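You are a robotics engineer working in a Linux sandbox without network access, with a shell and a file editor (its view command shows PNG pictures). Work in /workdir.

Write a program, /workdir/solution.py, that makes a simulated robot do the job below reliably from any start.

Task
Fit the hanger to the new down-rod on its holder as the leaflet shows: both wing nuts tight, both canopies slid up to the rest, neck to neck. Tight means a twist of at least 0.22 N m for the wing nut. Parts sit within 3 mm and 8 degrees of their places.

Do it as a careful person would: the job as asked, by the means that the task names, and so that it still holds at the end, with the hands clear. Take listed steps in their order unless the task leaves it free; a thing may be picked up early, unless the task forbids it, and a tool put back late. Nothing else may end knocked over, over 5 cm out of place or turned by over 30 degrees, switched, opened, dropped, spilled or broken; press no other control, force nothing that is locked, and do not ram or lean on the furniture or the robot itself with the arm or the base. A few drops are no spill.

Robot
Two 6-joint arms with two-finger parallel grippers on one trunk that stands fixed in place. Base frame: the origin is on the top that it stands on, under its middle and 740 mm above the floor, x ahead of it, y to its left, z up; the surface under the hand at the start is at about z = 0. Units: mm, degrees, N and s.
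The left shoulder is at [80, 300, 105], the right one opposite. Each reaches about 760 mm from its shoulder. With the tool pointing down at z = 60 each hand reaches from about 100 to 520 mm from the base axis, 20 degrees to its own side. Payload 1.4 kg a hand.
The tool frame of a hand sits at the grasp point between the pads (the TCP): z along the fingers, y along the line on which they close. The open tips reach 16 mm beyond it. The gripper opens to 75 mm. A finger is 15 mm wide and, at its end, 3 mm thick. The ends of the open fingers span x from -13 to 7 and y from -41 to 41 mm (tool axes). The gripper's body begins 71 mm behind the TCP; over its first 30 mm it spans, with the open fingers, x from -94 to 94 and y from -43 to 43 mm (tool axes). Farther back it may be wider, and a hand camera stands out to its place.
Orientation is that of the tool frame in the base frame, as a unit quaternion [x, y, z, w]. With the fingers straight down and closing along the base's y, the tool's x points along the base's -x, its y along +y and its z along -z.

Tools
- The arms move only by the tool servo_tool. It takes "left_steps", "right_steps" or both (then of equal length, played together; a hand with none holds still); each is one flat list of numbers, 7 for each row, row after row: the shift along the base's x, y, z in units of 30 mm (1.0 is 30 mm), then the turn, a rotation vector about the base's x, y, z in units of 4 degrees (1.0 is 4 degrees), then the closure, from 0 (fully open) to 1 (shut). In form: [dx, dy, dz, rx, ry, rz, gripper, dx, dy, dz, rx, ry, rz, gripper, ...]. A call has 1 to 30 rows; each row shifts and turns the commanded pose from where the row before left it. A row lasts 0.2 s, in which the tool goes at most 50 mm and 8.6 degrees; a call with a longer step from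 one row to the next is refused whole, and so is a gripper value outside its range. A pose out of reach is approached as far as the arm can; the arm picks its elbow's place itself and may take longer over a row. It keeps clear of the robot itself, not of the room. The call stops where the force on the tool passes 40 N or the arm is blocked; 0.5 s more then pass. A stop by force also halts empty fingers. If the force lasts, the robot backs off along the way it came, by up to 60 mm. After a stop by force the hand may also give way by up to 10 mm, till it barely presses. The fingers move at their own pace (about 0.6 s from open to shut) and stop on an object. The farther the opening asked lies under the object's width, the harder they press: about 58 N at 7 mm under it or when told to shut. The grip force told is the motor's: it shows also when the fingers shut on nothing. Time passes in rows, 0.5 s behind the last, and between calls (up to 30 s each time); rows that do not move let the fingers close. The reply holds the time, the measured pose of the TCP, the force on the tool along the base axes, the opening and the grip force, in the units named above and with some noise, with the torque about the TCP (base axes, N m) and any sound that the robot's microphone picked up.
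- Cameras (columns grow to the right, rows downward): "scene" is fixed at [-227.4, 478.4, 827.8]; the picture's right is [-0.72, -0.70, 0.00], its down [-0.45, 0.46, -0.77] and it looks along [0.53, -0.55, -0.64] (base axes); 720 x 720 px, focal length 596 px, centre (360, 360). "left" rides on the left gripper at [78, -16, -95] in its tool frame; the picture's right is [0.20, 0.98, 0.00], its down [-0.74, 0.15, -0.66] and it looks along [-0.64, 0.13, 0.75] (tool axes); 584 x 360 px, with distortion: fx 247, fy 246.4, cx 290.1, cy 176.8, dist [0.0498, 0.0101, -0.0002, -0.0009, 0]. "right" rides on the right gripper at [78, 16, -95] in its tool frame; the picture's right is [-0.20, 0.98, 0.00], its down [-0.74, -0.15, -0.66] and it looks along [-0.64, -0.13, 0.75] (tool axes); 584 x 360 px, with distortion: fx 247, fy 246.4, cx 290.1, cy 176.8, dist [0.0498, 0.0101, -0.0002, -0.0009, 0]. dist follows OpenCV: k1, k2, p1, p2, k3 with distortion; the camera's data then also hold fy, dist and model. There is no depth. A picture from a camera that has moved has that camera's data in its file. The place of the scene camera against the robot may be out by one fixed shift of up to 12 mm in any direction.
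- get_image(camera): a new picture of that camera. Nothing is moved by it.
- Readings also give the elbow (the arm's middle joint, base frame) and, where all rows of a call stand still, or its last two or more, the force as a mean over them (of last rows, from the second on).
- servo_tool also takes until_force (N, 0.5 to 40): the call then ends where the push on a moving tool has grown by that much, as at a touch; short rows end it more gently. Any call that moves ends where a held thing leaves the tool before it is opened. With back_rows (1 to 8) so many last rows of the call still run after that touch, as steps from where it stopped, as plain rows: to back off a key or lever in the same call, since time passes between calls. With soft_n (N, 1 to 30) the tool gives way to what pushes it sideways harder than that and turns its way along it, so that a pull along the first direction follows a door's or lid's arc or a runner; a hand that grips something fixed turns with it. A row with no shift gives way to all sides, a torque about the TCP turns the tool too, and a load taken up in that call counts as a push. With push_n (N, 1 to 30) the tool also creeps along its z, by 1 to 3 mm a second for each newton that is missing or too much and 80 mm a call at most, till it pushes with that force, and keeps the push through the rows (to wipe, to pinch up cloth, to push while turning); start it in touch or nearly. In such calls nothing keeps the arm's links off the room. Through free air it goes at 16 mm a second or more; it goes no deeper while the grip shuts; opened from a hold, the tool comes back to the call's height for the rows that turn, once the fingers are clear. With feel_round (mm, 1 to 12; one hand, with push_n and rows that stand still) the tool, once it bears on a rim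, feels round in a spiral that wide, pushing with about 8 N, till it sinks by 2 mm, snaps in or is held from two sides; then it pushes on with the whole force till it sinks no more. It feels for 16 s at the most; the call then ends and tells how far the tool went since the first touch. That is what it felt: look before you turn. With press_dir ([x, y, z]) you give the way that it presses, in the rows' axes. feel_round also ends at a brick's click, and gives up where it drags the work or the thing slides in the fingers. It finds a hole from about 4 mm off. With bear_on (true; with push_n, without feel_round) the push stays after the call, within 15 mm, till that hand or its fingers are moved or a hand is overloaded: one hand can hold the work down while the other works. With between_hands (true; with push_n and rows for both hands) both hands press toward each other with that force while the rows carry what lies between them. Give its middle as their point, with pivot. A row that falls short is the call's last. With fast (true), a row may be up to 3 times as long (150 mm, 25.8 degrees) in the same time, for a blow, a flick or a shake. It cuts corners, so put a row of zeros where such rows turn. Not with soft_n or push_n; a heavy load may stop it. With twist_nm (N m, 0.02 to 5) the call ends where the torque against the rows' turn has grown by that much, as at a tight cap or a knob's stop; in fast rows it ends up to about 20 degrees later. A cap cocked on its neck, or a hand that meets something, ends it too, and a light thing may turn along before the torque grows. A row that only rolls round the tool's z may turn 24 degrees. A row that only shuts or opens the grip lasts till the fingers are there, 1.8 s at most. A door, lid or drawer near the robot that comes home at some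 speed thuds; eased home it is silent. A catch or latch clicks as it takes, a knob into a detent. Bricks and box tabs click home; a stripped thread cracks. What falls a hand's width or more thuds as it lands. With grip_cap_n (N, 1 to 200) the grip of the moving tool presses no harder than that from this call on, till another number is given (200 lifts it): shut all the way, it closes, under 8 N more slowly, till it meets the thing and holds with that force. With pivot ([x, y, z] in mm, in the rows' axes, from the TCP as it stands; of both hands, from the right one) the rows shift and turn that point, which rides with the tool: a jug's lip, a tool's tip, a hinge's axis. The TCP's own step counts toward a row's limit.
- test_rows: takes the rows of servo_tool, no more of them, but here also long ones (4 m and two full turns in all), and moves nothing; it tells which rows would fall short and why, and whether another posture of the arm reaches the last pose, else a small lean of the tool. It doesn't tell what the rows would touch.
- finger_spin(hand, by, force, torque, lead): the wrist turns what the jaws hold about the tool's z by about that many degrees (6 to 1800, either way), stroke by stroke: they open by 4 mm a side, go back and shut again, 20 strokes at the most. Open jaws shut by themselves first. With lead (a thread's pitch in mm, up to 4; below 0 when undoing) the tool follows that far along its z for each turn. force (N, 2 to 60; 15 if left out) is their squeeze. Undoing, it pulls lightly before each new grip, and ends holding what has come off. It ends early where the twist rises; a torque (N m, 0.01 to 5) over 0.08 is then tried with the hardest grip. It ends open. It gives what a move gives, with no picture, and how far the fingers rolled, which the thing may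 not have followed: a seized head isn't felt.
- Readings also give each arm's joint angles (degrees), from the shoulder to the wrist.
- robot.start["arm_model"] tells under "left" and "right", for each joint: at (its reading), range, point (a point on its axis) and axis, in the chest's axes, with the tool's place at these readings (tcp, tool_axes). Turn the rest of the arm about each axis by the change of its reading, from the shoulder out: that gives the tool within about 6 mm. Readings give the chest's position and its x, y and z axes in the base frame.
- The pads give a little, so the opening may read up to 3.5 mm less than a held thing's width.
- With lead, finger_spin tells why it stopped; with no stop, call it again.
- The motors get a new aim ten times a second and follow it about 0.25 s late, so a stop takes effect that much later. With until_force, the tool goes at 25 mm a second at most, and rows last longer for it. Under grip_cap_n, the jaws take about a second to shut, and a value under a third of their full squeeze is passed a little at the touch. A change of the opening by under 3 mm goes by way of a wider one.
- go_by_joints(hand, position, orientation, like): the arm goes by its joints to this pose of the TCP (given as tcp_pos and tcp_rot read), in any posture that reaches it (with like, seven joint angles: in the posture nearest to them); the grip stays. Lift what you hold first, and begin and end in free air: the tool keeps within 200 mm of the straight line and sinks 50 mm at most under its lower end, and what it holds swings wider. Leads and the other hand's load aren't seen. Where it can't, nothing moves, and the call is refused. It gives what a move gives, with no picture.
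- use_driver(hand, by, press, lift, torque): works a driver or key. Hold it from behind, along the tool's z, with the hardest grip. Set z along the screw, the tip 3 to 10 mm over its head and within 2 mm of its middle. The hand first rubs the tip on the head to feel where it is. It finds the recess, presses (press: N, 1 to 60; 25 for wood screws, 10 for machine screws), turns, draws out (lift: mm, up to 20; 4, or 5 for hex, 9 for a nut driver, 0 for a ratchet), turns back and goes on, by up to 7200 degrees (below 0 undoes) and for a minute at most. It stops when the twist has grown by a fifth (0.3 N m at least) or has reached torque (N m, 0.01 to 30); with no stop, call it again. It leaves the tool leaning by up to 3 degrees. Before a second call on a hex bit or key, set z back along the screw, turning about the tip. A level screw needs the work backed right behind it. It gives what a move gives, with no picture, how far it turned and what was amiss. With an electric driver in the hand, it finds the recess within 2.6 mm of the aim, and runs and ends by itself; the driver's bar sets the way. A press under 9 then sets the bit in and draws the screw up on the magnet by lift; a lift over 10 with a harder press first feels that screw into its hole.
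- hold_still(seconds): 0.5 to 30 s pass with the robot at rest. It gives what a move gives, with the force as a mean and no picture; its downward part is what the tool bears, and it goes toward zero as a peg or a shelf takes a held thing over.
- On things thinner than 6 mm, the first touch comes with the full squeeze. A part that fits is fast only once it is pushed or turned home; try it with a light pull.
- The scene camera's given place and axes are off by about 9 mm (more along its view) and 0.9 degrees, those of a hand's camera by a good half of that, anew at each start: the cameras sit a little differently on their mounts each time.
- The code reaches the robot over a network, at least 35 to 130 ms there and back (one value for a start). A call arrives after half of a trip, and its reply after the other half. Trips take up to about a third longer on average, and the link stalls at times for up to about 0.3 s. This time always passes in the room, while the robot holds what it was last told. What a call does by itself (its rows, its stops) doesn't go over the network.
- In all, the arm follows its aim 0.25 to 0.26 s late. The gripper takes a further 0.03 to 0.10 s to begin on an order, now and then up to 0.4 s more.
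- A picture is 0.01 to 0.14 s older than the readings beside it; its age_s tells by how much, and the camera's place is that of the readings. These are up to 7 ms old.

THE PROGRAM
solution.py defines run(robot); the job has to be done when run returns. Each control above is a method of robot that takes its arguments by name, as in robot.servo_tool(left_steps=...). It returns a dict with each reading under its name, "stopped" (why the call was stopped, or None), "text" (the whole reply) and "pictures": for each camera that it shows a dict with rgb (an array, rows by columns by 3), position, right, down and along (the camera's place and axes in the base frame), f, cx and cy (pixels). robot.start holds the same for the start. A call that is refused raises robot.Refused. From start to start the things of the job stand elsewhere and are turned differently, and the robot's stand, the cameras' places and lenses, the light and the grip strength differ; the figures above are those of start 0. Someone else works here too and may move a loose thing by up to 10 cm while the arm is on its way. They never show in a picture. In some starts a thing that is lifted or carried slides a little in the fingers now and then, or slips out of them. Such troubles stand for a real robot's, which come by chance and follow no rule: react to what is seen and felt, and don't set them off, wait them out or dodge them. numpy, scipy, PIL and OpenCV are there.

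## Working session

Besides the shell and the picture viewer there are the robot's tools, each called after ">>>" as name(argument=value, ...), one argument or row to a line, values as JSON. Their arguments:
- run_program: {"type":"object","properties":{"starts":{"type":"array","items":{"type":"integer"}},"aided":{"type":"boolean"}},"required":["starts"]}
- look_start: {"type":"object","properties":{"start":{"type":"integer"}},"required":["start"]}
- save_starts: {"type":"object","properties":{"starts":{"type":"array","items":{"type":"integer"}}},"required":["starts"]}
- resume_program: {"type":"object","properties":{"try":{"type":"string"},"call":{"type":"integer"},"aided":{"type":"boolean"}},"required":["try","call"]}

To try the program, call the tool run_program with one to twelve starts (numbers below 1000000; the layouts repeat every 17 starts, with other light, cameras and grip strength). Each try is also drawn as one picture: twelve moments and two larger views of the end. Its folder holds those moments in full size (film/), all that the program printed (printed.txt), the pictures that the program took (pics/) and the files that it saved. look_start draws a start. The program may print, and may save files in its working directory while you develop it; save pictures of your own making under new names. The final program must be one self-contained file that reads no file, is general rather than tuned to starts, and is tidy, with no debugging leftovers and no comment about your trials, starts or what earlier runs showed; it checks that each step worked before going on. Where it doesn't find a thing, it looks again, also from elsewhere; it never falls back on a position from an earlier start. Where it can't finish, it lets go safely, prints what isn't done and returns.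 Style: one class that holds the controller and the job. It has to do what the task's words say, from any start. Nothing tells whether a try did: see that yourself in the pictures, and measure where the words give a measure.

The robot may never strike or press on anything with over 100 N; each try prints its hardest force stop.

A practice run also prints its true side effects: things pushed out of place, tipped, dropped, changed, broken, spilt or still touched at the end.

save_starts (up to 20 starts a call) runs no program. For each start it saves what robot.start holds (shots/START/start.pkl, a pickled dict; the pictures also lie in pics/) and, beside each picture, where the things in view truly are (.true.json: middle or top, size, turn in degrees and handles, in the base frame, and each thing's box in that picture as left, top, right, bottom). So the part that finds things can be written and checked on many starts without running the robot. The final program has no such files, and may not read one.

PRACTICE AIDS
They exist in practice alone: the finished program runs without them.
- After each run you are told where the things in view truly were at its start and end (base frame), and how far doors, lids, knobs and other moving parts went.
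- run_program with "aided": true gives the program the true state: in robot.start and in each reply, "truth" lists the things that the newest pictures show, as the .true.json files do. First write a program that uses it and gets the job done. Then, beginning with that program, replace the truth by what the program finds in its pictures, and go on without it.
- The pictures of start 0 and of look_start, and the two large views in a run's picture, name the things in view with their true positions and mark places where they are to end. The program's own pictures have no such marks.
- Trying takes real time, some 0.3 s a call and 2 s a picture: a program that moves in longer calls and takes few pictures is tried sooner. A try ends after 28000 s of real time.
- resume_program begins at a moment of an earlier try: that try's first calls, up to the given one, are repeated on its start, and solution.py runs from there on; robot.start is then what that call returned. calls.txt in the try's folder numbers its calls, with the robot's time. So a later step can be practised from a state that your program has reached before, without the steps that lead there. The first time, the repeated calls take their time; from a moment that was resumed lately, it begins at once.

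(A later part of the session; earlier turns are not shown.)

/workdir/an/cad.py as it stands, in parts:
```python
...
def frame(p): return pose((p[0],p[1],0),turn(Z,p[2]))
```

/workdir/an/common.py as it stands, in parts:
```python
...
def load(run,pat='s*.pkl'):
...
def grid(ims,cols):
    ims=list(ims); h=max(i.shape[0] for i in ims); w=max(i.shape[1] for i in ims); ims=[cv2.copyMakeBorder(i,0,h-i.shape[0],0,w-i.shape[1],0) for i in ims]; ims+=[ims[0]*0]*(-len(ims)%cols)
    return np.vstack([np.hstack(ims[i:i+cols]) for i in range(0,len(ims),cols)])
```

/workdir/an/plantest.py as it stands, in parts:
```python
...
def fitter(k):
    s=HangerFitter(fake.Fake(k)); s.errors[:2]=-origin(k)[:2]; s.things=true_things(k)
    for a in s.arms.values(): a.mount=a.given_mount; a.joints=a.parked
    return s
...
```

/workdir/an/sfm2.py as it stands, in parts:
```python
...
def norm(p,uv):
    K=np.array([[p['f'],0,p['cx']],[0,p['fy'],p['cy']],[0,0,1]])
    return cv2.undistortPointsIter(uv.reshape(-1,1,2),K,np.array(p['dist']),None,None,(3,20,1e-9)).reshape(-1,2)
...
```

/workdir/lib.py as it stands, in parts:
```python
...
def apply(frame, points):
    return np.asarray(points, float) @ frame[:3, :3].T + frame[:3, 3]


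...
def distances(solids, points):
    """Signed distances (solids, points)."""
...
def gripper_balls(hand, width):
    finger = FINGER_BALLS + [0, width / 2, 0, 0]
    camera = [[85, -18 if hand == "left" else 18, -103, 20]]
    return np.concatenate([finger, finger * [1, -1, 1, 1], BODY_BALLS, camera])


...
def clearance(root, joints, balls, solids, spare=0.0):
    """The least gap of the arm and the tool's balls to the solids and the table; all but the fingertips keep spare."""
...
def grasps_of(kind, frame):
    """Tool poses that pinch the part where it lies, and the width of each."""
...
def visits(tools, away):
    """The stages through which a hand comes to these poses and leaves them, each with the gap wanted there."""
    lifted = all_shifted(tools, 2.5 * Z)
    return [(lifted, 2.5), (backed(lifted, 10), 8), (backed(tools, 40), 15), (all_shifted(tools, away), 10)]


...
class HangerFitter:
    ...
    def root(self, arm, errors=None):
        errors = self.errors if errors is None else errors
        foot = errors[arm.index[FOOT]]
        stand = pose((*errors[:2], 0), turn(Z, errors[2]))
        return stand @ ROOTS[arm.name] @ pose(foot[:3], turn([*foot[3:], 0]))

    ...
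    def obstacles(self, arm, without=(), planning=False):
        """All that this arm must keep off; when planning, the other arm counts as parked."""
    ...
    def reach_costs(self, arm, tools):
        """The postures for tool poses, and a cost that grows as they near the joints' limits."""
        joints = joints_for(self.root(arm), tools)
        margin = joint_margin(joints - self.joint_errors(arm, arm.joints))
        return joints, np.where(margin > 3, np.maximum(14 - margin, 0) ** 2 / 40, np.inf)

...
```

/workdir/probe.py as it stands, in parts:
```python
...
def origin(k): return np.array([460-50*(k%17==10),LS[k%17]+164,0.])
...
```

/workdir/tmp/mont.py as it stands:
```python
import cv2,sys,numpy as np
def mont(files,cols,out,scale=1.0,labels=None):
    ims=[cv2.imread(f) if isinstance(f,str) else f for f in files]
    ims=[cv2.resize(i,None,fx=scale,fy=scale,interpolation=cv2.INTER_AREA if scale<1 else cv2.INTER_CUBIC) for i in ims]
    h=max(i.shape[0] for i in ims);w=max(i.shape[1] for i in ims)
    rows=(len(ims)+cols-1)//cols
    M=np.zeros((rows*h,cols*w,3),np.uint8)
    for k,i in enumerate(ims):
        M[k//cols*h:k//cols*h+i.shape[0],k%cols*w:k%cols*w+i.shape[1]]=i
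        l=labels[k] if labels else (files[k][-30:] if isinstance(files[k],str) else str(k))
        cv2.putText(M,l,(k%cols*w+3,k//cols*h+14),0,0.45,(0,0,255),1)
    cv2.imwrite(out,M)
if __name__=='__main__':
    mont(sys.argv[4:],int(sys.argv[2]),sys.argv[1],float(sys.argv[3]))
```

```bash
cd /workdir && sed -n 400,760p src/e_job.py
```

```text
        return np.array(chosen) * [1, 1, 0]

    def staging_plan(self, thing, grasps, targets, solids, limit):
        """A plan to lay the thing down where it can be taken anew for the targets, at a cost under the limit."""
        kind, best, found = thing.kind, None, 0
        rests = kind.rests[1:2] if kind is CANOPY else kind.rests[:1]
        rounded = kind.turns > 2 and kind is not CANOPY
        for spot in self.free_spots(thing):
            for rest, yaw in [(rest, yaw) for rest in rests for yaw in range(0, 1 if rounded else 360, 30)]:
                frame = pose(spot, turn(Z, yaw)) @ rest
                if distances(solids["left"], apply(frame, kind.corners[::5])).min() < 8:
                    continue
                anew = {hand: self.holds_for(arm, thing, frame, solids[hand]) for hand, arm in self.arms.items()}
                second = self.best_plan(thing, anew, targets, solids)
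                if second and second.cost < limit:
                    first = self.best_plan(thing, grasps, [target_of([frame], care=0.2)], solids)
                    if first and max(first.cost, second.cost) < limit:
                        found += 1
                        first.cost, first.staging = first.cost + second.cost, True
                        best = first if best is None or first.cost < best.cost else best
            if found > 2 or best and best.cost < 6:
                break
        return best

    def choose(self, kind, targets):
        """Which part of the kind to take and how: straight to a target if that is easy, else to a better place."""
        options = []
        for thing in self.things:
            if thing.kind is kind and not thing.done:
                solids = {hand: self.obstacles(arm, [thing], planning=True) for hand, arm in self.arms.items()}
                grasps = {hand: self.holds_for(arm, thing, thing.frame, solids[hand]) for hand, arm in self.arms.items()}
                options.append((self.best_plan(thing, grasps, targets, solids), thing, grasps, solids))
        direct = min((plan for plan, *_ in options if plan), key=lambda plan: plan.cost, default=None)
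        if direct and (direct.cost < 7 or direct.thing.staged):
            return direct
        options.sort(key=lambda option: min(np.min(own.costs, initial=99) for own in option[2].values()))
        for _, thing, grasps, solids in options:
            if any(len(own.holds) for own in grasps.values()):
                staging = self.staging_plan(thing, grasps, targets, solids, direct.cost - 1 if direct else np.inf)
                if staging:
                    return staging
        return direct

    # ---- seeing parts closely ----

    def watch(self, thing):
        """Carry this thing's pose along with the arms' errors from now on."""
        self.watched = thing
        self.doubt[WATCHED, :] = self.doubt[:, WATCHED] = 0
        if thing:
            self.doubt[WATCHED, WATCHED] = thing.spread @ thing.spread.T

    def refine(self, arm, thing, view, leeways=(0.0, 2.5), least=0.33):
        """Improve a resting thing's pose from the arm's newest view; False where it is not seen there."""
        if thing is not self.watched:
            self.watch(thing)
        slopes = -self.camera_slopes(arm, thing.frame[:3, 3])
        slopes[:, WATCHED] = np.eye(6)
        around, best = self.scenery([thing]), None
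        for leeway in leeways:
            doubt = self.doubt.copy()
            doubt[WATCHED, WATCHED] += spread_of(leeway, leeway, 0.3 * leeway, leeway, leeway, 3 * leeway) ** 2
            spread = root_of(slopes @ doubt @ slopes.T + VIEW_NOISE ** 2)
            found = locate([view], thing.kind, thing.frame, spread, around)
            self.last = found  #dev
            if found.support > 6 and found.share > (best[0].share + 0.15 if best else least):
                best = found, slopes, spread, doubt
            if found.share > 0.62:
                break
        if best:
            self.absorb(*best)
            view.camera = self.tool(arm) @ arm.mount
        return best is not None

    def refine_grip(self, arm, views):
        """Measure how the load lies in the fingers, which it may have slid between; False where it is not seen."""
        load, kind = arm.load, arm.load.thing.kind
        fingers = finger_mesh(arm.width)
        around = joined(fingers, box(-900, 900, -900, 900, 300, 301, OTHER))
        close = [Record(rgb=view.rgb, lens=view.lens, camera=arm.mount, hidden=None, fields={}) for view in views]
        band = np.zeros(views[0].rgb.shape[:2], np.uint8)
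        band[int(project(close[0], [[-5, -40, -60], [-5, 40, -60]])[:, 1].min()) - 12:] = 1
        for pixel in outline(close[0], fingers, np.eye(4), placed(kind.mesh, load.grip), spacing=1).pixels:
            cv2.circle(band, tuple(pixel.round().astype(int).tolist()), 1, 1, -1)
        for view in close:
            view.hidden = band
        found = locate(close, kind, load.taken, load.doubt, around)
        self.fits = [found]  #dev
        if found.share < 0.85 * load.share:
            slid = locate(close, kind, load.taken, widened(load.doubt, SLIDE), around)
            self.fits.append(slid)  #dev
            if slid.support > 1.25 * found.support + 4 and slid.share > found.share + 0.1:
                found, load.taken, load.doubt = slid, slid.frame, widened(slid.spread, GRIP_DOUBT)
        if found.share < 0.25:
            return False
        load.grip, load.spread, load.share = found.frame, found.spread, found.share
        self.carry_along(arm, self.tool(arm))
        return True

    # ---- picking up and putting in place ----

    def grasp(self, plan):
        """Close in on the plan's part by sight and take hold of it."""
        arm, thing, kind = plan.arm, plan.thing, plan.thing.kind
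        self.park(self.other(arm))
        arm.closure = 1 - (plan.width + kind.slack) / OPEN
        self.travel(arm, backed(thing.frame @ plan.hold, 40), still=3)
        for distance in (min(kind.radius / 3 + 7, 18), 0):
            if not self.refine(arm, thing, self.look(arm)):
                raise Missing(thing)
            tool = thing.frame @ plan.hold
            if distance:
                self.glide(arm, backed(tool, distance), still=3)
        if kind is STRAP or kind is WASHER:
            self.settle(arm, shifted(tool, 3 * Z), tolerance=0.8, tries=3)
            self.glide(arm, shifted(tool, -1.3 * Z), speed=2.5, still=1)
        else:
            self.settle(arm, tool, tolerance=0.7, tries=3)
        self.shut(arm, kind.force)
        if not max(plan.width - 4.5, 0.4) < arm.width < plan.width + 2.5:
            raise Trouble(f"the fingers missed the {kind.name}")
        grip = inverse(self.tool(arm)) @ thing.frame
        grip[1, 3] = inverse(plan.hold)[1, 3]
        self.watch(None)
        arm.load = Record(thing=thing, grip=grip, taken=grip, doubt=GRIP_DOUBT, spread=GRIP_DOUBT, share=0.5,
                          width=arm.width)

    def check_load(self, arm):
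        """Look at the load and measure how it lies in the fingers."""
        view = self.look(arm)
        if abs(arm.width - arm.load.width) > 3 or arm.width < 0.4 or not self.refine_grip(arm, [view]):
            raise Trouble(f"the {arm.load.thing.kind.name} has slipped")
        return view

    def let_go(self, arm, frame, spread):
        """Open the fingers on a load that rests at this frame, draw back and look whether it does."""
        thing = arm.load.thing
        self.set_jaws(arm, arm.load.width + thing.kind.slack)
        thing.frame, thing.spread, arm.load = frame, spread, None
        self.glide(arm, backed(self.tool(arm), 40), speed=8, still=3)
        view = self.look(arm)
        return view, self.refine(arm, thing, view)

    def put_down(self, arm, goal):
        self.travel(arm, shifted(goal, 18 * Z) @ inverse(arm.load.grip), still=2)
        self.check_load(arm)
        self.glide(arm, shifted(goal, -0.7 * Z) @ inverse(arm.load.grip), speed=3, still=2)
        thing = arm.load.thing
        if not self.let_go(arm, goal, spread_of(2, 2, 0.3, 2, 2, 5))[1]:
            raise Missing(thing)

    def measure_carriers(self, arm, view, way):
        """Find how the bolts stand in their pockets or, for what goes along it, how the rod lies."""
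        for thing, play in [(self.rod, ROD_PLAY)] if way is Y else [(bolt, BOLT_PLAY) for bolt in self.bolts]:
            thing.spread = widened(thing.spread * 0.5, play)
            self.watch(thing)
            self.refine(arm, thing, view, leeways=(0.0,), least=0.4)
        self.watch(None)

    def lined_up(self, goal, target, depth):
        """The goal, moved sideways to where the bolts or the rod are at that depth past their ends."""
        if target.way is Y:
            along = self.rod.frame[:3, 0] * np.sign(self.rod.frame[1, 0])
            post = self.rod.frame[:3, 3] + (max(depth, 0) - 150.2) * along
            return shifted(turned(goal, turn_onto(Y, along), target.marks[0]), (post - target.marks[0]) * [1, 0, 1])
        if not target.bolts:
            return goal
        posts = np.array([apply(self.bolts[k].frame, (21 - max(depth, 0)) * Z) for k in target.bolts])
        offsets = (posts - target.marks) * [1, 1, 0]
        yaw = np.degrees((offsets[-1, 0] - offsets[0, 0]) / PITCH)
        return shifted(turned(goal, turn(Z, yaw)), offsets.mean(0))

    def progress(self, plan, depth):
        """How far the load's bores have at least gone onto their places, and how far they are off them sideways."""
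        target = plan.target
        offsets = (apply(self.lined_up(plan.goal, target, depth) @ inverse(plan.goal), target.marks)
                   - apply(plan.thing.frame @ inverse(plan.goal), target.marks))
        along = offsets @ target.way
        return target.entry - along.max(), np.linalg.norm(offsets - along[:, None] * target.way, axis=1).max()

    def tool_for(self, plan, depth):
        """The tool pose that holds the load at this depth on its place."""
        place, target = self.lined_up(plan.goal, plan.target, depth), plan.target
        return shifted(place, (depth - target.entry) * target.way + plan.aside) @ inverse(plan.arm.load.grip)

    def engage(self, plan, push, enough):
        """Start the load onto its place by light tries, till a picture shows it centred and deep enough."""
        arm, target, way = plan.arm, plan.target, plan.target.way
        plan.aside = np.zeros(3)
        self.travel(arm, self.tool_for(plan, -target.approach), still=2)
        view = self.check_load(arm)
        sight = unit(np.cross(way, np.cross(target.marks.mean(0) - view.camera[:3, 3], way)))
        for attempt in range(12):
            if way is Y or plan.thing.kind is NUT:
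                self.measure_carriers(arm, view, way)
            self.glide(arm, self.tool_for(plan, -5), still=3)
            view = self.check_load(arm)
            plan.aside = PECKS[attempt % len(PECKS)] @ [sight, np.cross(way, sight)]
            self.settle(arm, self.tool_for(plan, -2), way, tries=4)
            self.glide(arm, self.tool_for(plan, push), speed=2.0, still=2)
            short = difference(self.tool_for(plan, push), self.tool(arm))[:3] @ way
            view = self.check_load(arm)
            depth, off = self.progress(plan, push)
            self.say("try", attempt, short, "depth", depth, "off", off)  #dev
            if enough(short, depth, off):
                return
        raise Trouble(f"the {plan.thing.kind.name} does not go onto its place")

    def slide_home(self, plan, depth):
        """Carry the load on from this depth in stages, easing back and looking where it sticks, and let go of it."""
        arm, thing, target, way, jams = plan.arm, plan.thing, plan.target, plan.target.way, 0
        while depth < target.entry + 1:
            depth = min(depth + (10 if way is Y else 7), target.entry + 1)
            self.glide(arm, self.tool_for(plan, depth), speed=2.5, still=1)
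            error = difference(self.tool_for(plan, min(depth, target.entry)), self.tool(arm))[:3]
            self.say("down", depth, error)  #dev
            if error @ way > 2.8 or np.linalg.norm(np.cross(error, way)) > 3:
                jams += 1
                if jams > 4:
                    raise Trouble(f"the {thing.kind.name} jams")
                depth -= max(error @ way, 0) + 2
                self.glide(arm, self.tool_for(plan, depth), still=3)
                self.check_load(arm)
        self.check_load(arm)
        self.say("home", target.entry, self.progress(plan, depth))  #dev
        view, seen = self.let_go(arm, self.lined_up(plan.goal, target, depth), spread_of(0.6, 0.6, 0.4, 1, 1, 1.5))
        if thing.kind is BOLT:
            self.bolts.append(thing)
        if thing.kind is ROD:
            self.rod = thing
        self.measure_carriers(arm, view, way)

    def push_canopy(self, thing, target):
        """Take a canopy that hangs on the rod anew and slide it home."""
        left = (target.frames[0] - thing.frame)[1, 3]
        solids = {hand: self.obstacles(arm, [thing, self.rod], planning=True) for hand, arm in self.arms.items()}
        start = shifted(target.frames[0], -left * Y)
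        grasps = {hand: self.holds_for(arm, thing, start, solids[hand]) for hand, arm in self.arms.items()}
        plans = [self.plan(arm, Record(kind=Record(**{**vars(CANOPY), "symmetries": np.eye(4)[None]})), grasps[hand],
                           target_of(target.frames, way=Y, approach=left / 2), solids[hand])
                 for hand, arm in self.arms.items() if len(grasps[hand].holds)]
        plan = min(filter(None, plans), key=lambda plan: plan.cost, default=None)
        if plan is None:
            raise Trouble("the canopy cannot be reached on the rod")
        plan.thing, plan.target, plan.aside, thing.frame = thing, target, np.zeros(3), start
        thing.spread = spread_of(1, 1, 1, 4, 1, 2)
        self.watch(None)
        self.grasp(plan)
        self.slide_home(plan, target.entry - left)

    # ---- the wing nuts ----

    def stroke(self, arm, axis, start, angle, **options):
        """Turn the hand clockwise about the upright axis, from the tool pose start, following the thread."""
        angles = np.linspace(0, angle, int(abs(angle) / 7.8) + 2)[1:]
        tools = [shifted(turned(start, turn(Z, -part), axis), -LEAD * part / 360 * Z) for part in angles]
        return self.follow(arm, joints_for(self.root(arm), np.array(tools)), **options)

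    def start_nut(self, plan):
        """Set the nut on its bolt's end and give it a first turn under a light push."""
        arm, nut = plan.arm, plan.thing
        self.engage(plan, 3, lambda short, depth, off: depth > 0.7 and off < 1.2)
        plan.axis = apply(self.bolts[plan.target.bolts[0]].frame, 21 * Z)
        plan.last_yaw, plan.frictions = heading(plan.goal[:3, 0]) - plan.target.sweep, [0.1]
        self.stroke(arm, plan.axis, self.tool_for(plan, 3), plan.target.sweep, still=1, twist_nm=0.3)
        self.check_load(arm)
        arm.load, nut.plan = None, plan
        nut.frame = pose((*plan.axis[:2], nut.frame[2, 3]), turn(Z, heading(nut.frame[:3, 0])))

    def nut_grip(self, plan, angle):
        """The tool pose at the nut's present height, that far before the end of the hand's stroke."""
        return pose((*plan.axis[:2], plan.thing.frame[2, 3]), turn(Z, plan.last_yaw + angle)) @ plan.hold

    def tighten(self, plan, snug=False):
        """Turn the nut by quarter turns, held in turn by its hub and its wings' ends, till the twist is reached."""
        arm, nut, least = plan.arm, plan.thing, min(plan.target.sweep - 90, 45)

        def room():
            return least + (heading(nut.frame[:3, 0]) - plan.last_yaw - least) % 90

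        def now():
            return wrap(heading((self.tool(arm) @ inverse(plan.hold))[:3, 0]) - plan.last_yaw - 60) + 60

        for count in range(60):
            self.set_jaws(arm, 50)
            self.stroke(arm, plan.axis, self.nut_grip(plan, now()), now() - room() - 2, still=2)
            nut.spread = spread_of(0.4, 0.4, 0.4, 1, 1, 5)
            self.watch(nut)
            seen = self.refine(arm, nut, self.look(arm), least=0.45)
            angle, height = room(), nut.frame[2, 3]
            self.say("nut", count, seen, nut.frame[:3, 3], angle)  #dev
            if count == 12 and height > NUT_HEIGHT + 7:
                raise Trouble("the wing nut does not run down its thread")
            if abs(angle - now()) > 4:
                self.glide(arm, self.nut_grip(plan, angle))
            self.shut(arm, NUT.force)
            if arm.width < 10:
                raise Missing(nut)
            start = shifted(self.nut_grip(plan, angle), -Z * (height > NUT_HEIGHT + 6.5))
            if not snug and self.stroke(arm, plan.axis, start, angle, twist_nm=0.22):
                plan.frictions.append(self.reply[arm.name + "_torque"][2])
            twist = self.reply[arm.name + "_torque"][2] - np.median(plan.frictions)
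            while now() > 4 and twist < TIGHT:
                self.stroke(arm, plan.axis, self.nut_grip(plan, now() - 2.5 * max(twist, 0) / 0.55), 5, still=2)
                twist = self.reply[arm.name + "_torque"][2] - np.median(plan.frictions)
                self.say("twist", now(), twist)  #dev
            nut.frame = shifted(turned(nut.frame, turn(Z, now() - angle)), -LEAD * (angle - now()) / 360 * Z)
            snug = twist > 0.13
            if twist >= TIGHT:
                if height > NUT_HEIGHT + 2.5:
                    raise Trouble("the wing nut binds on its thread")
                self.set_jaws(arm, 50)
                self.watch(None)
                self.glide(arm, shifted(self.tool(arm), 35 * Z), speed=8)
                return
        raise Trouble("the wing nut does not come tight")

    def retighten(self, nut):
        plan, arm = nut.plan, nut.plan.arm
        self.park(self.other(arm))
        arm.closure = 1 - 50 / OPEN
        self.travel(arm, shifted(self.nut_grip(plan, 60), 35 * Z), still=2)
        self.look(arm)
        self.glide(arm, self.nut_grip(plan, 60))
        self.tighten(plan, snug=True)

    # ---- the job ----

    def fit_part(self, kind, targets):
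        """Fetch a part of this kind and fit it; False where it had to be laid down for another grasp first."""
        plan = self.choose(kind, targets)
        if plan is None:
            raise Trouble(f"no {kind.name} can be taken to its place")
        arm, thing = plan.arm, plan.thing
        self.say("PLAN", kind.name, arm.name, plan.cost, plan.staging, plan.width, plan.goal[:3, 3], plan.target.sweep)  #dev
        self.grasp(plan)
        self.glide(arm, shifted(self.tool(arm), 25 * Z), still=2)
        self.check_load(arm)
        if plan.staging:
            thing.staged = True
            self.put_down(arm, plan.goal)
            return False
        if kind is NUT:
            self.start_nut(plan)
            self.tighten(plan)
        else:
            self.engage(plan, 5, lambda short, depth, off: short < 2.2 and depth > 2.5 and off < 3.5)
            self.slide_home(plan, 5)
        if plan.target is not targets[0] and kind is CANOPY:
            self.push_canopy(thing, targets[0])
        thing.done = True
        return True
```

```bash
cd /workdir && cat probe.py fake.py sol_stack.py build.py an/common.py an/plantest.py an/t6.py an/t1.py an/show.py
```

```text
import sys; sys.path.insert(0,'/workdir')
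from lib import *
import pickle,json,glob,os,re,time
np.set_printoptions(linewidth=200,suppress=True,precision=2)
LS=[-150,150,-250,150,150,50,0,-450,50,150,-400,-100,-100,150,50,-250,50]
def start_no(): return int(re.search(r'start(\d+)',os.getcwd()).group(1))
def origin(k): return np.array([460-50*(k%17==10),LS[k%17]+164,0.])
def truth_of(k):
    T={}
    for f in glob.glob(f'/workdir/shots/{k%17}/pics/*.true.json'):
        for t in json.load(open(f))['things']: T[(t['name'],tuple(t['centre']))]=t
    return [t for t in T.values() if 'size' in t and 'plug' not in t['name'] and 'leaflet' not in t['name']]
KIND={'hanger bolt':BOLT,'hanger strap':STRAP,'brass bush':BUSH,'new down-rod':ROD,'rubber reel':REEL,'wide washer':WASHER,'wing nut':NUT,'new canopy':CANOPY}
KINDS_BY={k.name:k for k in KIND.values()}
def true_things(k):
    out=[]
    for t in truth_of(k):
        kind=KIND[t['name']]; plain=t['tilt'] in ((90,) if kind is CANOPY else (0,1))
        out.append(Record(kind=kind,frame=pose(np.array(t['centre'])-origin(k)+[0,0,{ROD:.5}.get(0,0)] if 0 else np.array(t['centre'])-origin(k),turn(Z,t['yaw']+30*(kind is BOLT))),spread=spread_of(2,2,.7,.5,.5,2),plain=plain,done=False,staged=False))
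    for t in out:
        if t.kind is CANOPY and not t.plain: t.frame=pose(t.frame[:3,3],t.frame[:3,:3]@turn(Y,56.7*SIGN.get(k%17,1)))
    return out
SIGN={}
class Counter:
    def __init__(s,robot,n=0): s.r=robot; s.n=n; s.start=robot.start; s.Refused=getattr(robot,'Refused',Exception); s.texts=open('texts.txt','a')
    def __getattr__(s,name):
        def f(**k):
            s.n+=1; r=getattr(s.r,name)(**k)
            if name!='get_image': s.texts.write(f'#{s.n} {name} { {a:(b if "steps" not in a else len(b)//7) for a,b in k.items()} }\n{r.get("text")}\n'); s.texts.flush()
            return r
        return f
class Pk(pickle.Pickler):
    def persistent_id(s,o): return o.name if isinstance(o,Record) and hasattr(o,'pinches') else 'Y' if o is Y else None
class Unpk(pickle.Unpickler):
    def persistent_load(s,n): return Y if n=='Y' else KINDS_BY[n]
def save(o,f):
    with open(f,'wb') as h: Pk(h).dump(o)
def unsave(f):
    with open(f,'rb') as h: return Unpk(h).load()
class Dev(HangerFitter):
    def __init__(s,robot):
        s.logf=open('log.txt','a'); s.t0=time.process_time()
        if robot.start.get('time_s',0)>0.5:
            src,n=open('/workdir/resume.txt').read().split(); s.__dict__.update(unsave(f'/workdir/runs/{src}/ck{int(n):04d}.pk')); s.robot=Counter(robot,int(n)); s.resumed=True
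        else: s.resumed=False; super().__init__(Counter(robot))
    def say(s,*a):
        a=[round(float(x),2) if isinstance(x,(float,np.floating)) else x for x in a]
        print(f'#{s.robot.n} t{s.reply.get("time_s",0):.0f} c{time.process_time()-s.t0:.0f}',*a,file=s.logf,flush=True)
    def checkpoint(s,tag=''):
        d={k:v for k,v in s.__dict__.items() if k not in('robot','logf','t0','resumed','last','fits','views')}; d['reply']={k:v for k,v in s.reply.items() if k!='pictures'}
        save(d,'ck%04d.pk'%s.robot.n); s.say('CHECKPOINT',tag)
    def look(s,arm):
        v=super().look(arm); v.n=s.robot.n; v.hand=arm.name; s.keep(v); s.say('look',arm.name[0],int(v.anchored),v.found.share,int(v.found.total),v.found.loose); return v
    def keep(s,v):
        arm=s.arms[v.hand]
        save(Record(jpg=cv2.imencode('.png',v.rgb)[1],lens=v.lens,camera=v.camera,tool=v.tool,width=v.width,hand=v.hand,n=v.n,anchored=v.anchored,things=s.things,load=arm.load),'v%04d.pk'%v.n)
    def refine(s,arm,thing,view,*a,**k):
        f=thing.frame; ok=super().refine(arm,thing,view,*a,**k); s.say('  refine',thing.kind.name,ok,s.last.share,int(s.last.total),difference(s.last.frame,f),thing.frame[:3,3]); s.keep(view); return ok
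    def refine_grip(s,arm,view,*a,**k):
        f=arm.load.grip; ok=super().refine_grip(arm,view,*a,**k); s.say('  grip',ok,[(round(x.share,2),int(x.total)) for x in s.fits].__repr__().replace('np.float64',''),difference(arm.load.grip,f),'sd',np.linalg.norm(arm.load.spread,axis=1)); s.keep(view[-1]); return ok
import sys,pickle,os,numpy as np,time
sys.path.insert(0,'/workdir')
from lib import *
class Fake:
    def __init__(s,k):
        s.start=pickle.load(open(f'/workdir/shots/{k}/start.pkl','rb')); s.r=dict(s.start); s.rows=0
        s.p={h:pose(s.r[h+'_tcp_pos'],Rotation.from_quat(s.r[h+'_tcp_rot']).as_matrix()) for h in HANDS}
    def servo_tool(s,**k):
        for h in HANDS:
            for r in np.reshape(k.get(h+'_steps',[]),(-1,7)):
                assert np.linalg.norm(r[:3])*30<=50 and np.linalg.norm(r[3:6])*4<=8.6
                s.p[h]=nudged(s.p[h],np.r_[r[:3]*30,r[3:6]*4]); s.rows+=1; s.r[h+'_gripper_width']=75*(1-r[6])
            s.r[h+'_tcp_pos']=s.p[h][:3,3]; s.r[h+'_tcp_rot']=Rotation.from_matrix(s.p[h][:3,:3]).as_quat()
        s.r['stopped']=None; s.r['text']=''; return dict(s.r)
    def hold_still(s,seconds): return dict(s.r)
    def get_image(s,camera): return dict(pictures={camera:{}})
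if __name__=='__main__':
    k=int(sys.argv[1]); d=f'/workdir/tmp/fake_start{k}'; os.makedirs(d,exist_ok=True); os.chdir(d); import solution; r=Fake(k); solution.run(r); print(r.rows,'rows')
import sys; sys.path.insert(0,'/workdir')
from probe import *
import traceback
def T(p,entry,marks,bolts,R=None,way=-Z): return Record(frames=[pose(p,R)],entry=entry,way=way,care=1,marks=np.array(marks,float),bolts=bolts,sweep=0,approach=18)
A=lambda z:(0,0,z); B=lambda z:(0,-64,z)
STEPS=[(BOLT,T(A(55.5),5.5,[A(34.5)],[])),(BOLT,T(B(55.5),5.5,[B(34.5)],[])),(STRAP,T((0,-32,41.5),36.5,[A(40),B(40)],[0,1],turn(Z,90))),(BUSH,T(A(52.3),33.5,[A(43)],[0])),
  (ROD,T((0,-64-ROD_HOLE,52.5),33.5,[B(43)],[1],turn(Z,90))),(REEL,T(A(52),19,[A(43)],[0])),(STRAP,T((0,-32,63.5),14.5,[A(62),B(62)],[0,1],turn(Z,90))),(WASHER,T(A(66.5),11,[A(65.5)],[0])),(WASHER,T(B(66.5),11,[B(65.5)],[1]))]
def park(s,a): s.travel(a,tool_at(s.root(a),np.array([60*(1 if a.name=="left" else -1),-10,100,70,0,0.])))
def run(robot):
    s=Dev(robot); k=start_no()
    try:
        if not s.resumed:
            s.errors[:2]=-origin(k)[:2]; s.things=true_things(k); s.calibrate(); s.step=0; s.busy=None
            for a in s.arms.values():
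                un=[]
                for p in ((-100,0,0),(-40,-60,20),(-100,-150,0)) if a.name=='left' else ((-150,-400,0),(-100,-280,0),(-50,-450,0)):
                    t=s.viewpoint(a,np.array(p,float),220,300,un,gap=38)
                    if t is None: s.say('no view',p); continue
                    s.travel(a,t,3); v=s.look(a); un.append(unit(p-v.camera[:3,3]))
                park(s,a)
        while s.step<len(STEPS):
            s.checkpoint(s.step); kind,target=STEPS[s.step]
            plans=[(p,t) for t in s.things if t.kind is kind and not t.done for a in s.arms.values() for p in [s.plan(a,t,t.frame,target)] if p]
            if not plans and s.busy: park(s,s.busy); s.busy=None; continue
            if not plans: s.say('no plan',kind.name); break
            plan,thing=min(plans,key=lambda x:x[0].cost); a=plan.arm; s.say('PLAN',kind.name,a.name,plan.cost,plan.tilt)
            if s.busy and s.busy is not a: park(s,s.busy)
            s.busy=a
            s.travel(a,s.viewpoint(a,thing.frame[:3,3]),3); s.refine(a,thing,s.look(a))
            s.pick(thing,plan); s.say('picked',a.width); s.seat(a,target,plan); thing.done=True; s.step+=1
        s.checkpoint('end'); import nutx; nutx.go(s)
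    except Exception: s.say(traceback.format_exc())
import glob
def source(): return '\n\n'.join(open(f).read().strip('\n')+'\n' for f in sorted(glob.glob('/workdir/src/*.py')))
if __name__=='__main__': open('/workdir/lib.py','w').write(source())
import sys; sys.path.insert(0,'/workdir'); sys.path.insert(0,'/workdir/tmp')
import build; open('/workdir/lib.py','w').write(build.source())
from lib import *
from mont import mont
import pickle,glob,time,json,re
np.set_printoptions(linewidth=200,suppress=True,precision=2)
LS=[-150,150,-250,150,150,50,0,-450,50,150,-400,-100,-100,150,50,-250,50]
NOM=pickle.load(open('/workdir/an/fing.pk','rb'))[2]
def load(run,pat='s*.pkl'):
    V=[]
    for f in sorted(glob.glob(f'/workdir/runs/{run}/{pat}')):
        p=pickle.load(open(f,'rb'))
        if p['cam']=='scene': continue
        h=p['cam']; s=p['state']
        v=Record(hand=h,rgb=p['rgb'],lens=lens_of(p),given=camera_of(p),camera=camera_of(p),hidden=None,fields={},name=f.split('/')[-1][:-4],run=run,width=s[h+'_gripper_width'],tool=pose(s[h+'_tcp_pos'],Rotation.from_quat(s[h+'_tcp_rot']).as_matrix()),tag=p.get('tag'),truth=p.get('truth'),aim=p.get('aim'))
        v.q=joints_for(ROOTS[h],v.given@inverse(NOM[h])); V.append(v)
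    return V
def draw(view,lines,scale=2,crop=None,col=(0,255,255),gamma=1):
    im=view.rgb[...,::-1]; x0,y0,x1,y1=crop or (0,0,*view.lens.size)
    im=cv2.resize(cv2.getRectSubPix(np.ascontiguousarray(im),(int(x1-x0),int(y1-y0)),(x0+(int(x1-x0)-1)/2,y0+(int(y1-y0)-1)/2)),None,fx=scale,fy=scale,interpolation=cv2.INTER_CUBIC)
    if gamma!=1: im=(255*(im/255.)**gamma).astype(np.uint8)
    for k,l in enumerate(lines):
        if l is None: continue
        px=l.pixels if hasattr(l,'pixels') else l
        for p in (px-[x0,y0]+0.5)*scale-0.5: cv2.circle(im,(int(np.clip(p[0],-1e4,1e4)*16),int(np.clip(p[1],-1e4,1e4)*16)),12,[col,(255,0,255),(0,0,255),(255,255,0)][k%4],-1,cv2.LINE_AA,4)
    return im
def calibrated(name='cal2.pk'):
    V,XS,D,PL=pickle.load(open('/workdir/an/'+name,'rb'))
    return V,XS,D,PL
def rgb_of(v):
    if v.rgb is None:
        v.rgb=pickle.load(open(f'/workdir/runs/{v.run}/{v.name}.pkl','rb'))['rgb']; c=v.camera; v.camera=v.mount; v.hidden=gripper_mask(v,np.eye(4),v.width); v.camera=c; v.fields={}
    return v
def seeing(V,p,border=15):
    p=np.array(p,float); out=[]
    for v in V:
        d=(p-v.camera[:3,3])@v.camera[:3,2]
        if d>20 and in_frame(v.lens,project(v,p),border): out.append((d,v))
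    for d,v in sorted(out,key=lambda t:t[0]):
        px=project(v,p).astype(int)
        if not rgb_of(v).hidden[max(0,px[1]-border):px[1]+border,max(0,px[0]-border):px[0]+border].any(): yield v
def zoom(v,p,r,lines=(),size=195,gamma=.7):
    px=project(v,np.array(p,float)); s=max(4,int(r*v.lens.focal[0]/((p-v.camera[:3,3])@v.camera[:3,2]))); return draw(v,lines,size/(2*s),(px[0]-s,px[1]-s,px[0]+s,px[1]+s),gamma=gamma)
from itertools import islice
def truth_list(k):
    T={}
    for f in glob.glob(f'/workdir/shots/{k%17}/pics/*.true.json'):
        for t in json.load(open(f))['things']: T[(t['name'],tuple(t['centre']))]=t
    return [t for t in T.values() if 'size' in t and 'plug' not in t['name'] and 'leaflet' not in t['name']]
def run_truth(V,run):
    T={}
    for v in V:
        if v.run==run:
            for t in v.truth or []:
                if 'size' in t and 'plug' not in t['name'] and 'leaflet' not in t['name']: T[(t['name'],tuple(t['centre']))]=t
    return list(T.values())
def to_bench(k,c): return np.array(c,float)-[460-50*(k%17==10),LS[k%17]+164,0]
def grid(ims,cols):
    ims=list(ims); h=max(i.shape[0] for i in ims); w=max(i.shape[1] for i in ims); ims=[cv2.copyMakeBorder(i,0,h-i.shape[0],0,w-i.shape[1],0) for i in ims]; ims+=[ims[0]*0]*(-len(ims)%cols)
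    return np.vstack([np.hstack(ims[i:i+cols]) for i in range(0,len(ims),cols)])
from common import *
import os; os.chdir('/workdir/tmp')
import probe,fake
from probe import *
def fitter(k):
    s=HangerFitter(fake.Fake(k)); s.errors[:2]=-origin(k)[:2]; s.things=true_things(k)
    for a in s.arms.values(): a.mount=a.given_mount; a.joints=a.parked
    return s
if __name__=='__main__':
  for k in map(int,sys.argv[1:]):
    s=fitter(k); out=[]; t0=time.time()
    for name,kind,targets in STEPS:
        c=[t for t in s.things if t.kind is kind and not t.done]
        if not c: out.append(kind.name+' ?'); continue
        for n in range(2):
            p=s.choose(kind,targets)
            if p is None: out.append(kind.name.upper()+' NONE'); c[0].done=True; c[0].frame=targets[0].frames[0]; break
            p.thing.frame=p.goal; out.append(f'{kind.name[-4:]} {p.arm.name[0]}{p.cost:.1f}'+('>' if p.staging else '')+('' if p.staging or p.target is targets[0] else '*'))
            if p.staging: p.thing.staged=True
            else: p.thing.done=True; p.thing.frame=p.goal if kind is not CANOPY else targets[0].frames[0]; break
    print(k,'|'.join(out),round(time.time()-t0,1),flush=True)
from plantest import *
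for k in range(17):
    s=fitter(k); o=[]
    for t in s.things:
        n=[]
        for a in s.arms.values():
            g=s.holds_for(a,t,t.frame,s.obstacles(a,[t],True)); n.append(np.min(g.costs,initial=99))
        if min(n)>2.5:
            tools,w=grasps_of(t.kind,t.frame); r=[np.isfinite(s.reach_costs(a,tools)[1]).sum() for a in s.arms.values()]
            o.append(f'{t.kind.name} {t.frame[:3,3].astype(int)} base {(t.frame[:2,3]+origin(k)[:2]).astype(int)} cost {min(n):.1f} reach {np.array(r)}')
    print(k,*o,sep='\n   ') if o else 0
from show import *
import fake,os
from probe import *
def state(run,n):
    s=HangerFitter.__new__(HangerFitter); s.__dict__.update(unsave(f'/workdir/runs/{run}/ck{n:04d}.pk')); return s
if __name__=='__main__':
  for run,ck,ns in (('011_start8',141,(143,145)),('011_start4',sorted(int(f[-7:-3]) for f in glob.glob('/workdir/runs/011_start4/ck*'))[-1],(160,162))):
    s=state(run,ck); a=s.arms['right']; print(run,s.errors[:3],s.errors[a.index]); print(np.sqrt(np.diag(s.doubt))[a.index]); print('mount',difference(a.mount,a.given_mount))
    for n in ns:
        v=view_of(run,n); c=v.camera; a.joints=joints_for(s.root(a),v.tool); a.joints-=s.joint_errors(a,a.joints); 
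        cam=s.tool(a)@a.mount
        J=np.array([difference(s.tool(a,s.errors+.01*e)@a.mount,cam)/.01 for e in np.eye(len(s.errors))]).T
        print(n,a.joints,'sd',np.sqrt(np.diag(J@s.doubt@J.T)))
        centre=pose(c[:3,3]); mesh=joined(BENCH_MESH,*[placed(t.kind.mesh,t.frame) for t in true_things(int(run.split('start')[1])) if t.kind in (ROD,)])
        f=fit_widely(v,placed(mesh,inverse(centre)),centre,spread_of(4,4,4,1,1,1),None)
        print('  ',f.share,f.total,-difference(f.frame,centre),np.linalg.norm(f.spread,axis=1))
# usage: show.py run n1 n2 ... [r=half size mm] [full]   (overlay of load / nearest thing)
from common import *
from probe import unsave,origin
def view_of(run,n):
    v=unsave(f'/workdir/runs/{run}/v{int(n):04d}.pk'); v.rgb=cv2.imdecode(v.jpg,1); v.fields={}; c=v.camera; v.camera=inverse(v.tool)@c; v.hidden=gripper_mask(v,np.eye(4),v.width); v.camera=c; return v
def tile(run,n,r=30,size=300,full=False,overlay=True,at=None):
    v=view_of(run,n); v.hidden=None; F=placed(finger_mesh(v.width),v.tool); S=joined(BENCH_MESH,F)
    near=[t for t in v.things if np.linalg.norm(t.frame[:3,3]-v.tool[:3,3])<(400 if full else 100)+t.kind.radius]
    sp=3 if full else 2; P=joined(*[placed(t.kind.mesh,t.frame) for t in near]) if near else None
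    L=[outline(v,P,np.eye(4),S,spacing=sp) if P else None,outline(v,F,np.eye(4),P,spacing=sp+1),None,outline(v,BENCH_MESH,np.eye(4),joined(F,P) if P else F,spacing=sp+1)] if overlay else []
    if full: im=draw(v,L,size/584,gamma=.8)
    else: im=zoom(v,np.array(at,float) if at is not None else apply(v.tool,[0,0,18]),r,L,size=size,gamma=.8)
    cv2.putText(im,str(n),(3,14),0,.5,(0,0,255),1); return im
if __name__=='__main__':
    o=dict(a.split('=') for a in sys.argv[1:] if '=' in a); ims=[]; full='full' in sys.argv
    for a in sys.argv[1:]:
        if 'start' in a: run=a
        elif a.isdigit():
            for ov in ((0,1) if 'both' in sys.argv else (not 'plain' in sys.argv,)): ims.append(tile(run,a,float(o.get('r',30)),int(o.get('s',700 if full else 340)),full,ov,eval(o.get('at','None'))))
    cv2.imwrite('/workdir/tmp/a.png',grid(ims,int(o.get('c',2 if full else 4))))
```

View /workdir/start0/pics/000_scene.png

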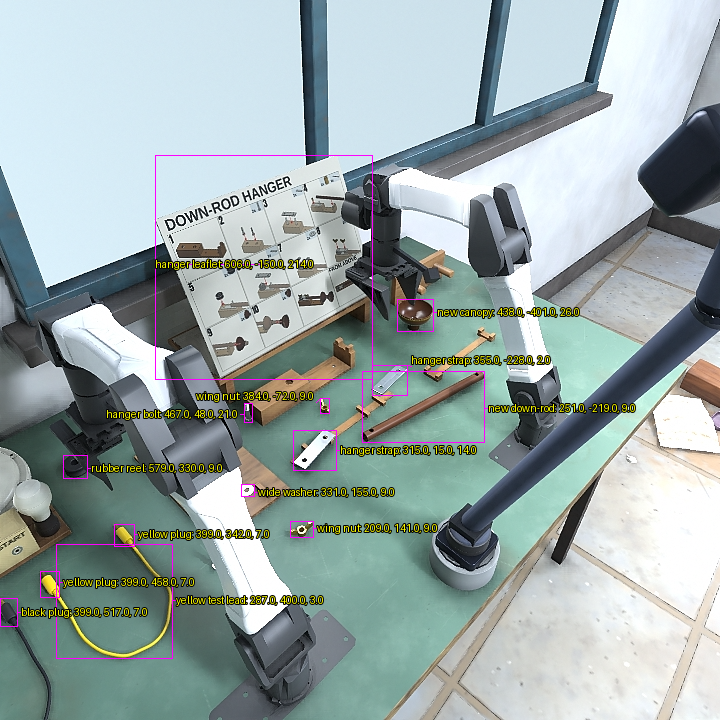

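```bash
cd /workdir && cat > an/t7.py <<'EOF'
from plantest import *
# which solid blocks
import lib
for k,near in ((0,(119,316)),(12,(166,189)),(15,(173,108)),(1,(105,93)),(3,(139,110)),(5,(51,318)),(6,(26,-106)),(7,(43,304)),(9,(35,299)),(9,(115,109)),(10,(149,124)),(11,(18,44)),(15,(62,299)),(9,(119,-501)),(10,(-19,-537))):
    s=fitter(k); t=min(s.things,key=lambda t:np.linalg.norm(t.frame[:2,3]-near))
    tools,w=grasps_of(t.kind,t.frame); best=(-99,)
    for a in s.arms.values():
        j,c=s.reach_costs(a,tools); sol=s.obstacles(a,[t],True)
        for i in np.flatnonzero(np.isfinite(c)):
            balls=gripper_balls(a.name,w[i]+t.kind.slack); gs=[]
            for st,_ in visits(tools[i:i+1],25*Z):
                jj,cc=s.reach_costs(a,st); gs.append(clearance(s.root(a),jj,balls,sol,4)[0] if np.isfinite(cc[0]) else -50)
            if min(gs)>best[0]:
                st=visits(tools[i:i+1],25*Z)[int(np.argmin(gs))][0]; P=apply(st[0],balls[:,:3]); d=distances(sol,P)-balls[:,3]; m=np.unravel_index(d.argmin(),d.shape)
                best=(min(gs),a.name,np.array(gs),'tilt',round(np.degrees(np.arccos(-tools[i,2,2]))),'solid',m[0],sol[m[0],:3],sol[m[0],12:15],'ball',balls[m[1]],round(d.min(),1),'table',(P[:,2]-balls[:,3]).min().round(1))
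    print(k,t.kind.name,t.frame[:3,3],(t.frame[:2,3]+origin(k)[:2]),*best)
EOF
cd an && time python t7.py
```

```text
0 reel [119. 316.   9.] [579. 330.] -4.244239807128906 left [-4.24  3.36 21.49 -1.68] tilt 38 solid 7 [-52.4 161.1   4. ] [122.4  75.    4. ] ball [-86.   -28.8  -56.     3.31] -0.2 table 3.5
12 reel [166. 189.   9.] [626. 253.] -0.8521251678466797 left [-0.85  6.22 24.93  7.44] tilt 45 solid 7 [-52.4 161.1   4. ] [122.4  75.    4. ] ball [  85.  -18. -103.   20.] 3.1 table 3.5
15 reel [173. 108.   9.] [633.  22.] -6.6416168212890625 left [-3.7  -2.03  2.76 -6.64] tilt 45 solid 30 [235.   0. 162.] [  40. 1200.   20.] ball [-86.    48.5  -56.     3.31] -2.6 table 26.0
1 wing nut [105.  93.   9.] [565. 407.] 0.422576904296875 left [ 0.42  7.57 22.45  4.33] tilt 30 solid 63 [119.  158.   11.5] [19.5  2.   6.5] ball [-40.3  -36.3  -24.     1.31] 1.6 table 4.0
3 wing nut [139. 110.   9.] [599. 424.] -5.386474609375 left [-5.39 -4.14 -0.34 -3.3 ] tilt 45 solid 26 [ 167. -157.   69.] [108. 223.  11.] ball [ -4. -36. -78.  16.] -1.4 table 4.0
5 wing nut [ 51. 318.   9.] [511. 532.] -23.662628173828125 left [-23.66 -16.26   2.12 -23.66] tilt 53 solid 32 [145. 770.  85.] [130. 430.  85.] ball [-86.    47.8  -56.     3.31] -19.7 table -6.9
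6 wing nut [  26. -106.   17.] [486.  58.] -6.024345397949219 left [-6.02 -3.55  4.14 -1.38] tilt 30 solid 0 [  0. -33.  20.] [26. 59. 20.] ball [ 5.43 19.13 -9.    0.38] -6.0 table 12.0
7 wing nut [ 43. 304.   9.] [503.  18.] -6.008893013000488 right [-6.01  0.05 17.78 -6.01] tilt 38 solid 32 [145. 770.  85.] [130. 430.  85.] ball [-84.  36. -78.  16.] -2.0 table 4.0
9 wing nut [ 35. 299.   9.] [495. 613.] -1.5637245178222656 left [-1.56  6.28 14.72  2.3 ] tilt 45 solid 52 [-49. 193.   9.] [12. 12.  1.] ball [  85.  -18. -103.   20.] 2.4 table 4.0
9 wing nut [115. 109.   9.] [575. 423.] -22.443527221679688 left [-15.26 -17.05 -22.44 -15.26] tilt 23 solid 25 [ 146.79 -157.    208.34] [ 32.  215.  152.5] ball [ -4. -36. -78.  16.] -18.4 table 38.5
10 wing nut [149. 124.   9.] [ 559. -112.] -0.3521251678466797 left [-0.35  6.72 19.13 10.16] tilt 45 solid 7 [-52.4 161.1   4. ] [122.4  75.    4. ] ball [  85.  -18. -103.   20.] 3.6 table 4.0
11 wing nut [18. 44.  9.] [478. 108.] 0.011396408081054688 left [ 0.01  7.21 24.3   3.37] tilt 38 solid 0 [  0. -33.  20.] [26. 59. 20.] ball [-21.32 -17.93  -3.     0.  ] 1.6 table 4.0
15 wing nut [ 62. 299.   9.] [522. 213.] -16.758575439453125 left [-15.85 -16.08 -16.76 -15.85] tilt 8 solid 32 [145. 770.  85.] [130. 430.  85.] ball [ -4.  36. -78.  16.] -12.8 table 41.2
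9 canopy [ 119. -501.   26.] [ 579. -187.] 0.24522638320922852 right [ 0.25  4.63 15.66 13.66] tilt 47 solid 10 [  71.5  -540.     38.75] [ 6.5  92.   38.75] ball [-21.68 -23.82 -33.     1.88] 4.2 table 57.4
10 canopy [ -19. -537.   26.] [ 391. -773.] 0.6322803497314453 right [ 0.63  9.23 31.71 23.13] tilt 33 solid 15 [-145.3 -505.4   12. ] [3.8 8.  4. ] ball [-86.   -43.5  -56.     3.31] 4.6 table 8.5
real	0m21.974s
user	0m18.766s
sys	0m0.397s
```

```bash
cd /workdir && cat > an/t8.py <<'EOF'
from common import *
import pickle
ims=[]
for k in map(int,sys.argv[1:]):
    st=pickle.load(open(f'/workdir/shots/{k}/start.pkl','rb')); im=st['pictures']['scene']['rgb'][...,::-1].copy(); im=cv2.resize(im,(520,520),interpolation=cv2.INTER_AREA); cv2.putText(im,str(k),(5,25),0,1,(0,0,255),2); ims.append(im)
cv2.imwrite('/workdir/tmp/a.png',grid(ims,3))
EOF
cd an && python t8.py 5 7 9 15 1 12
```

```text
(no output)
```

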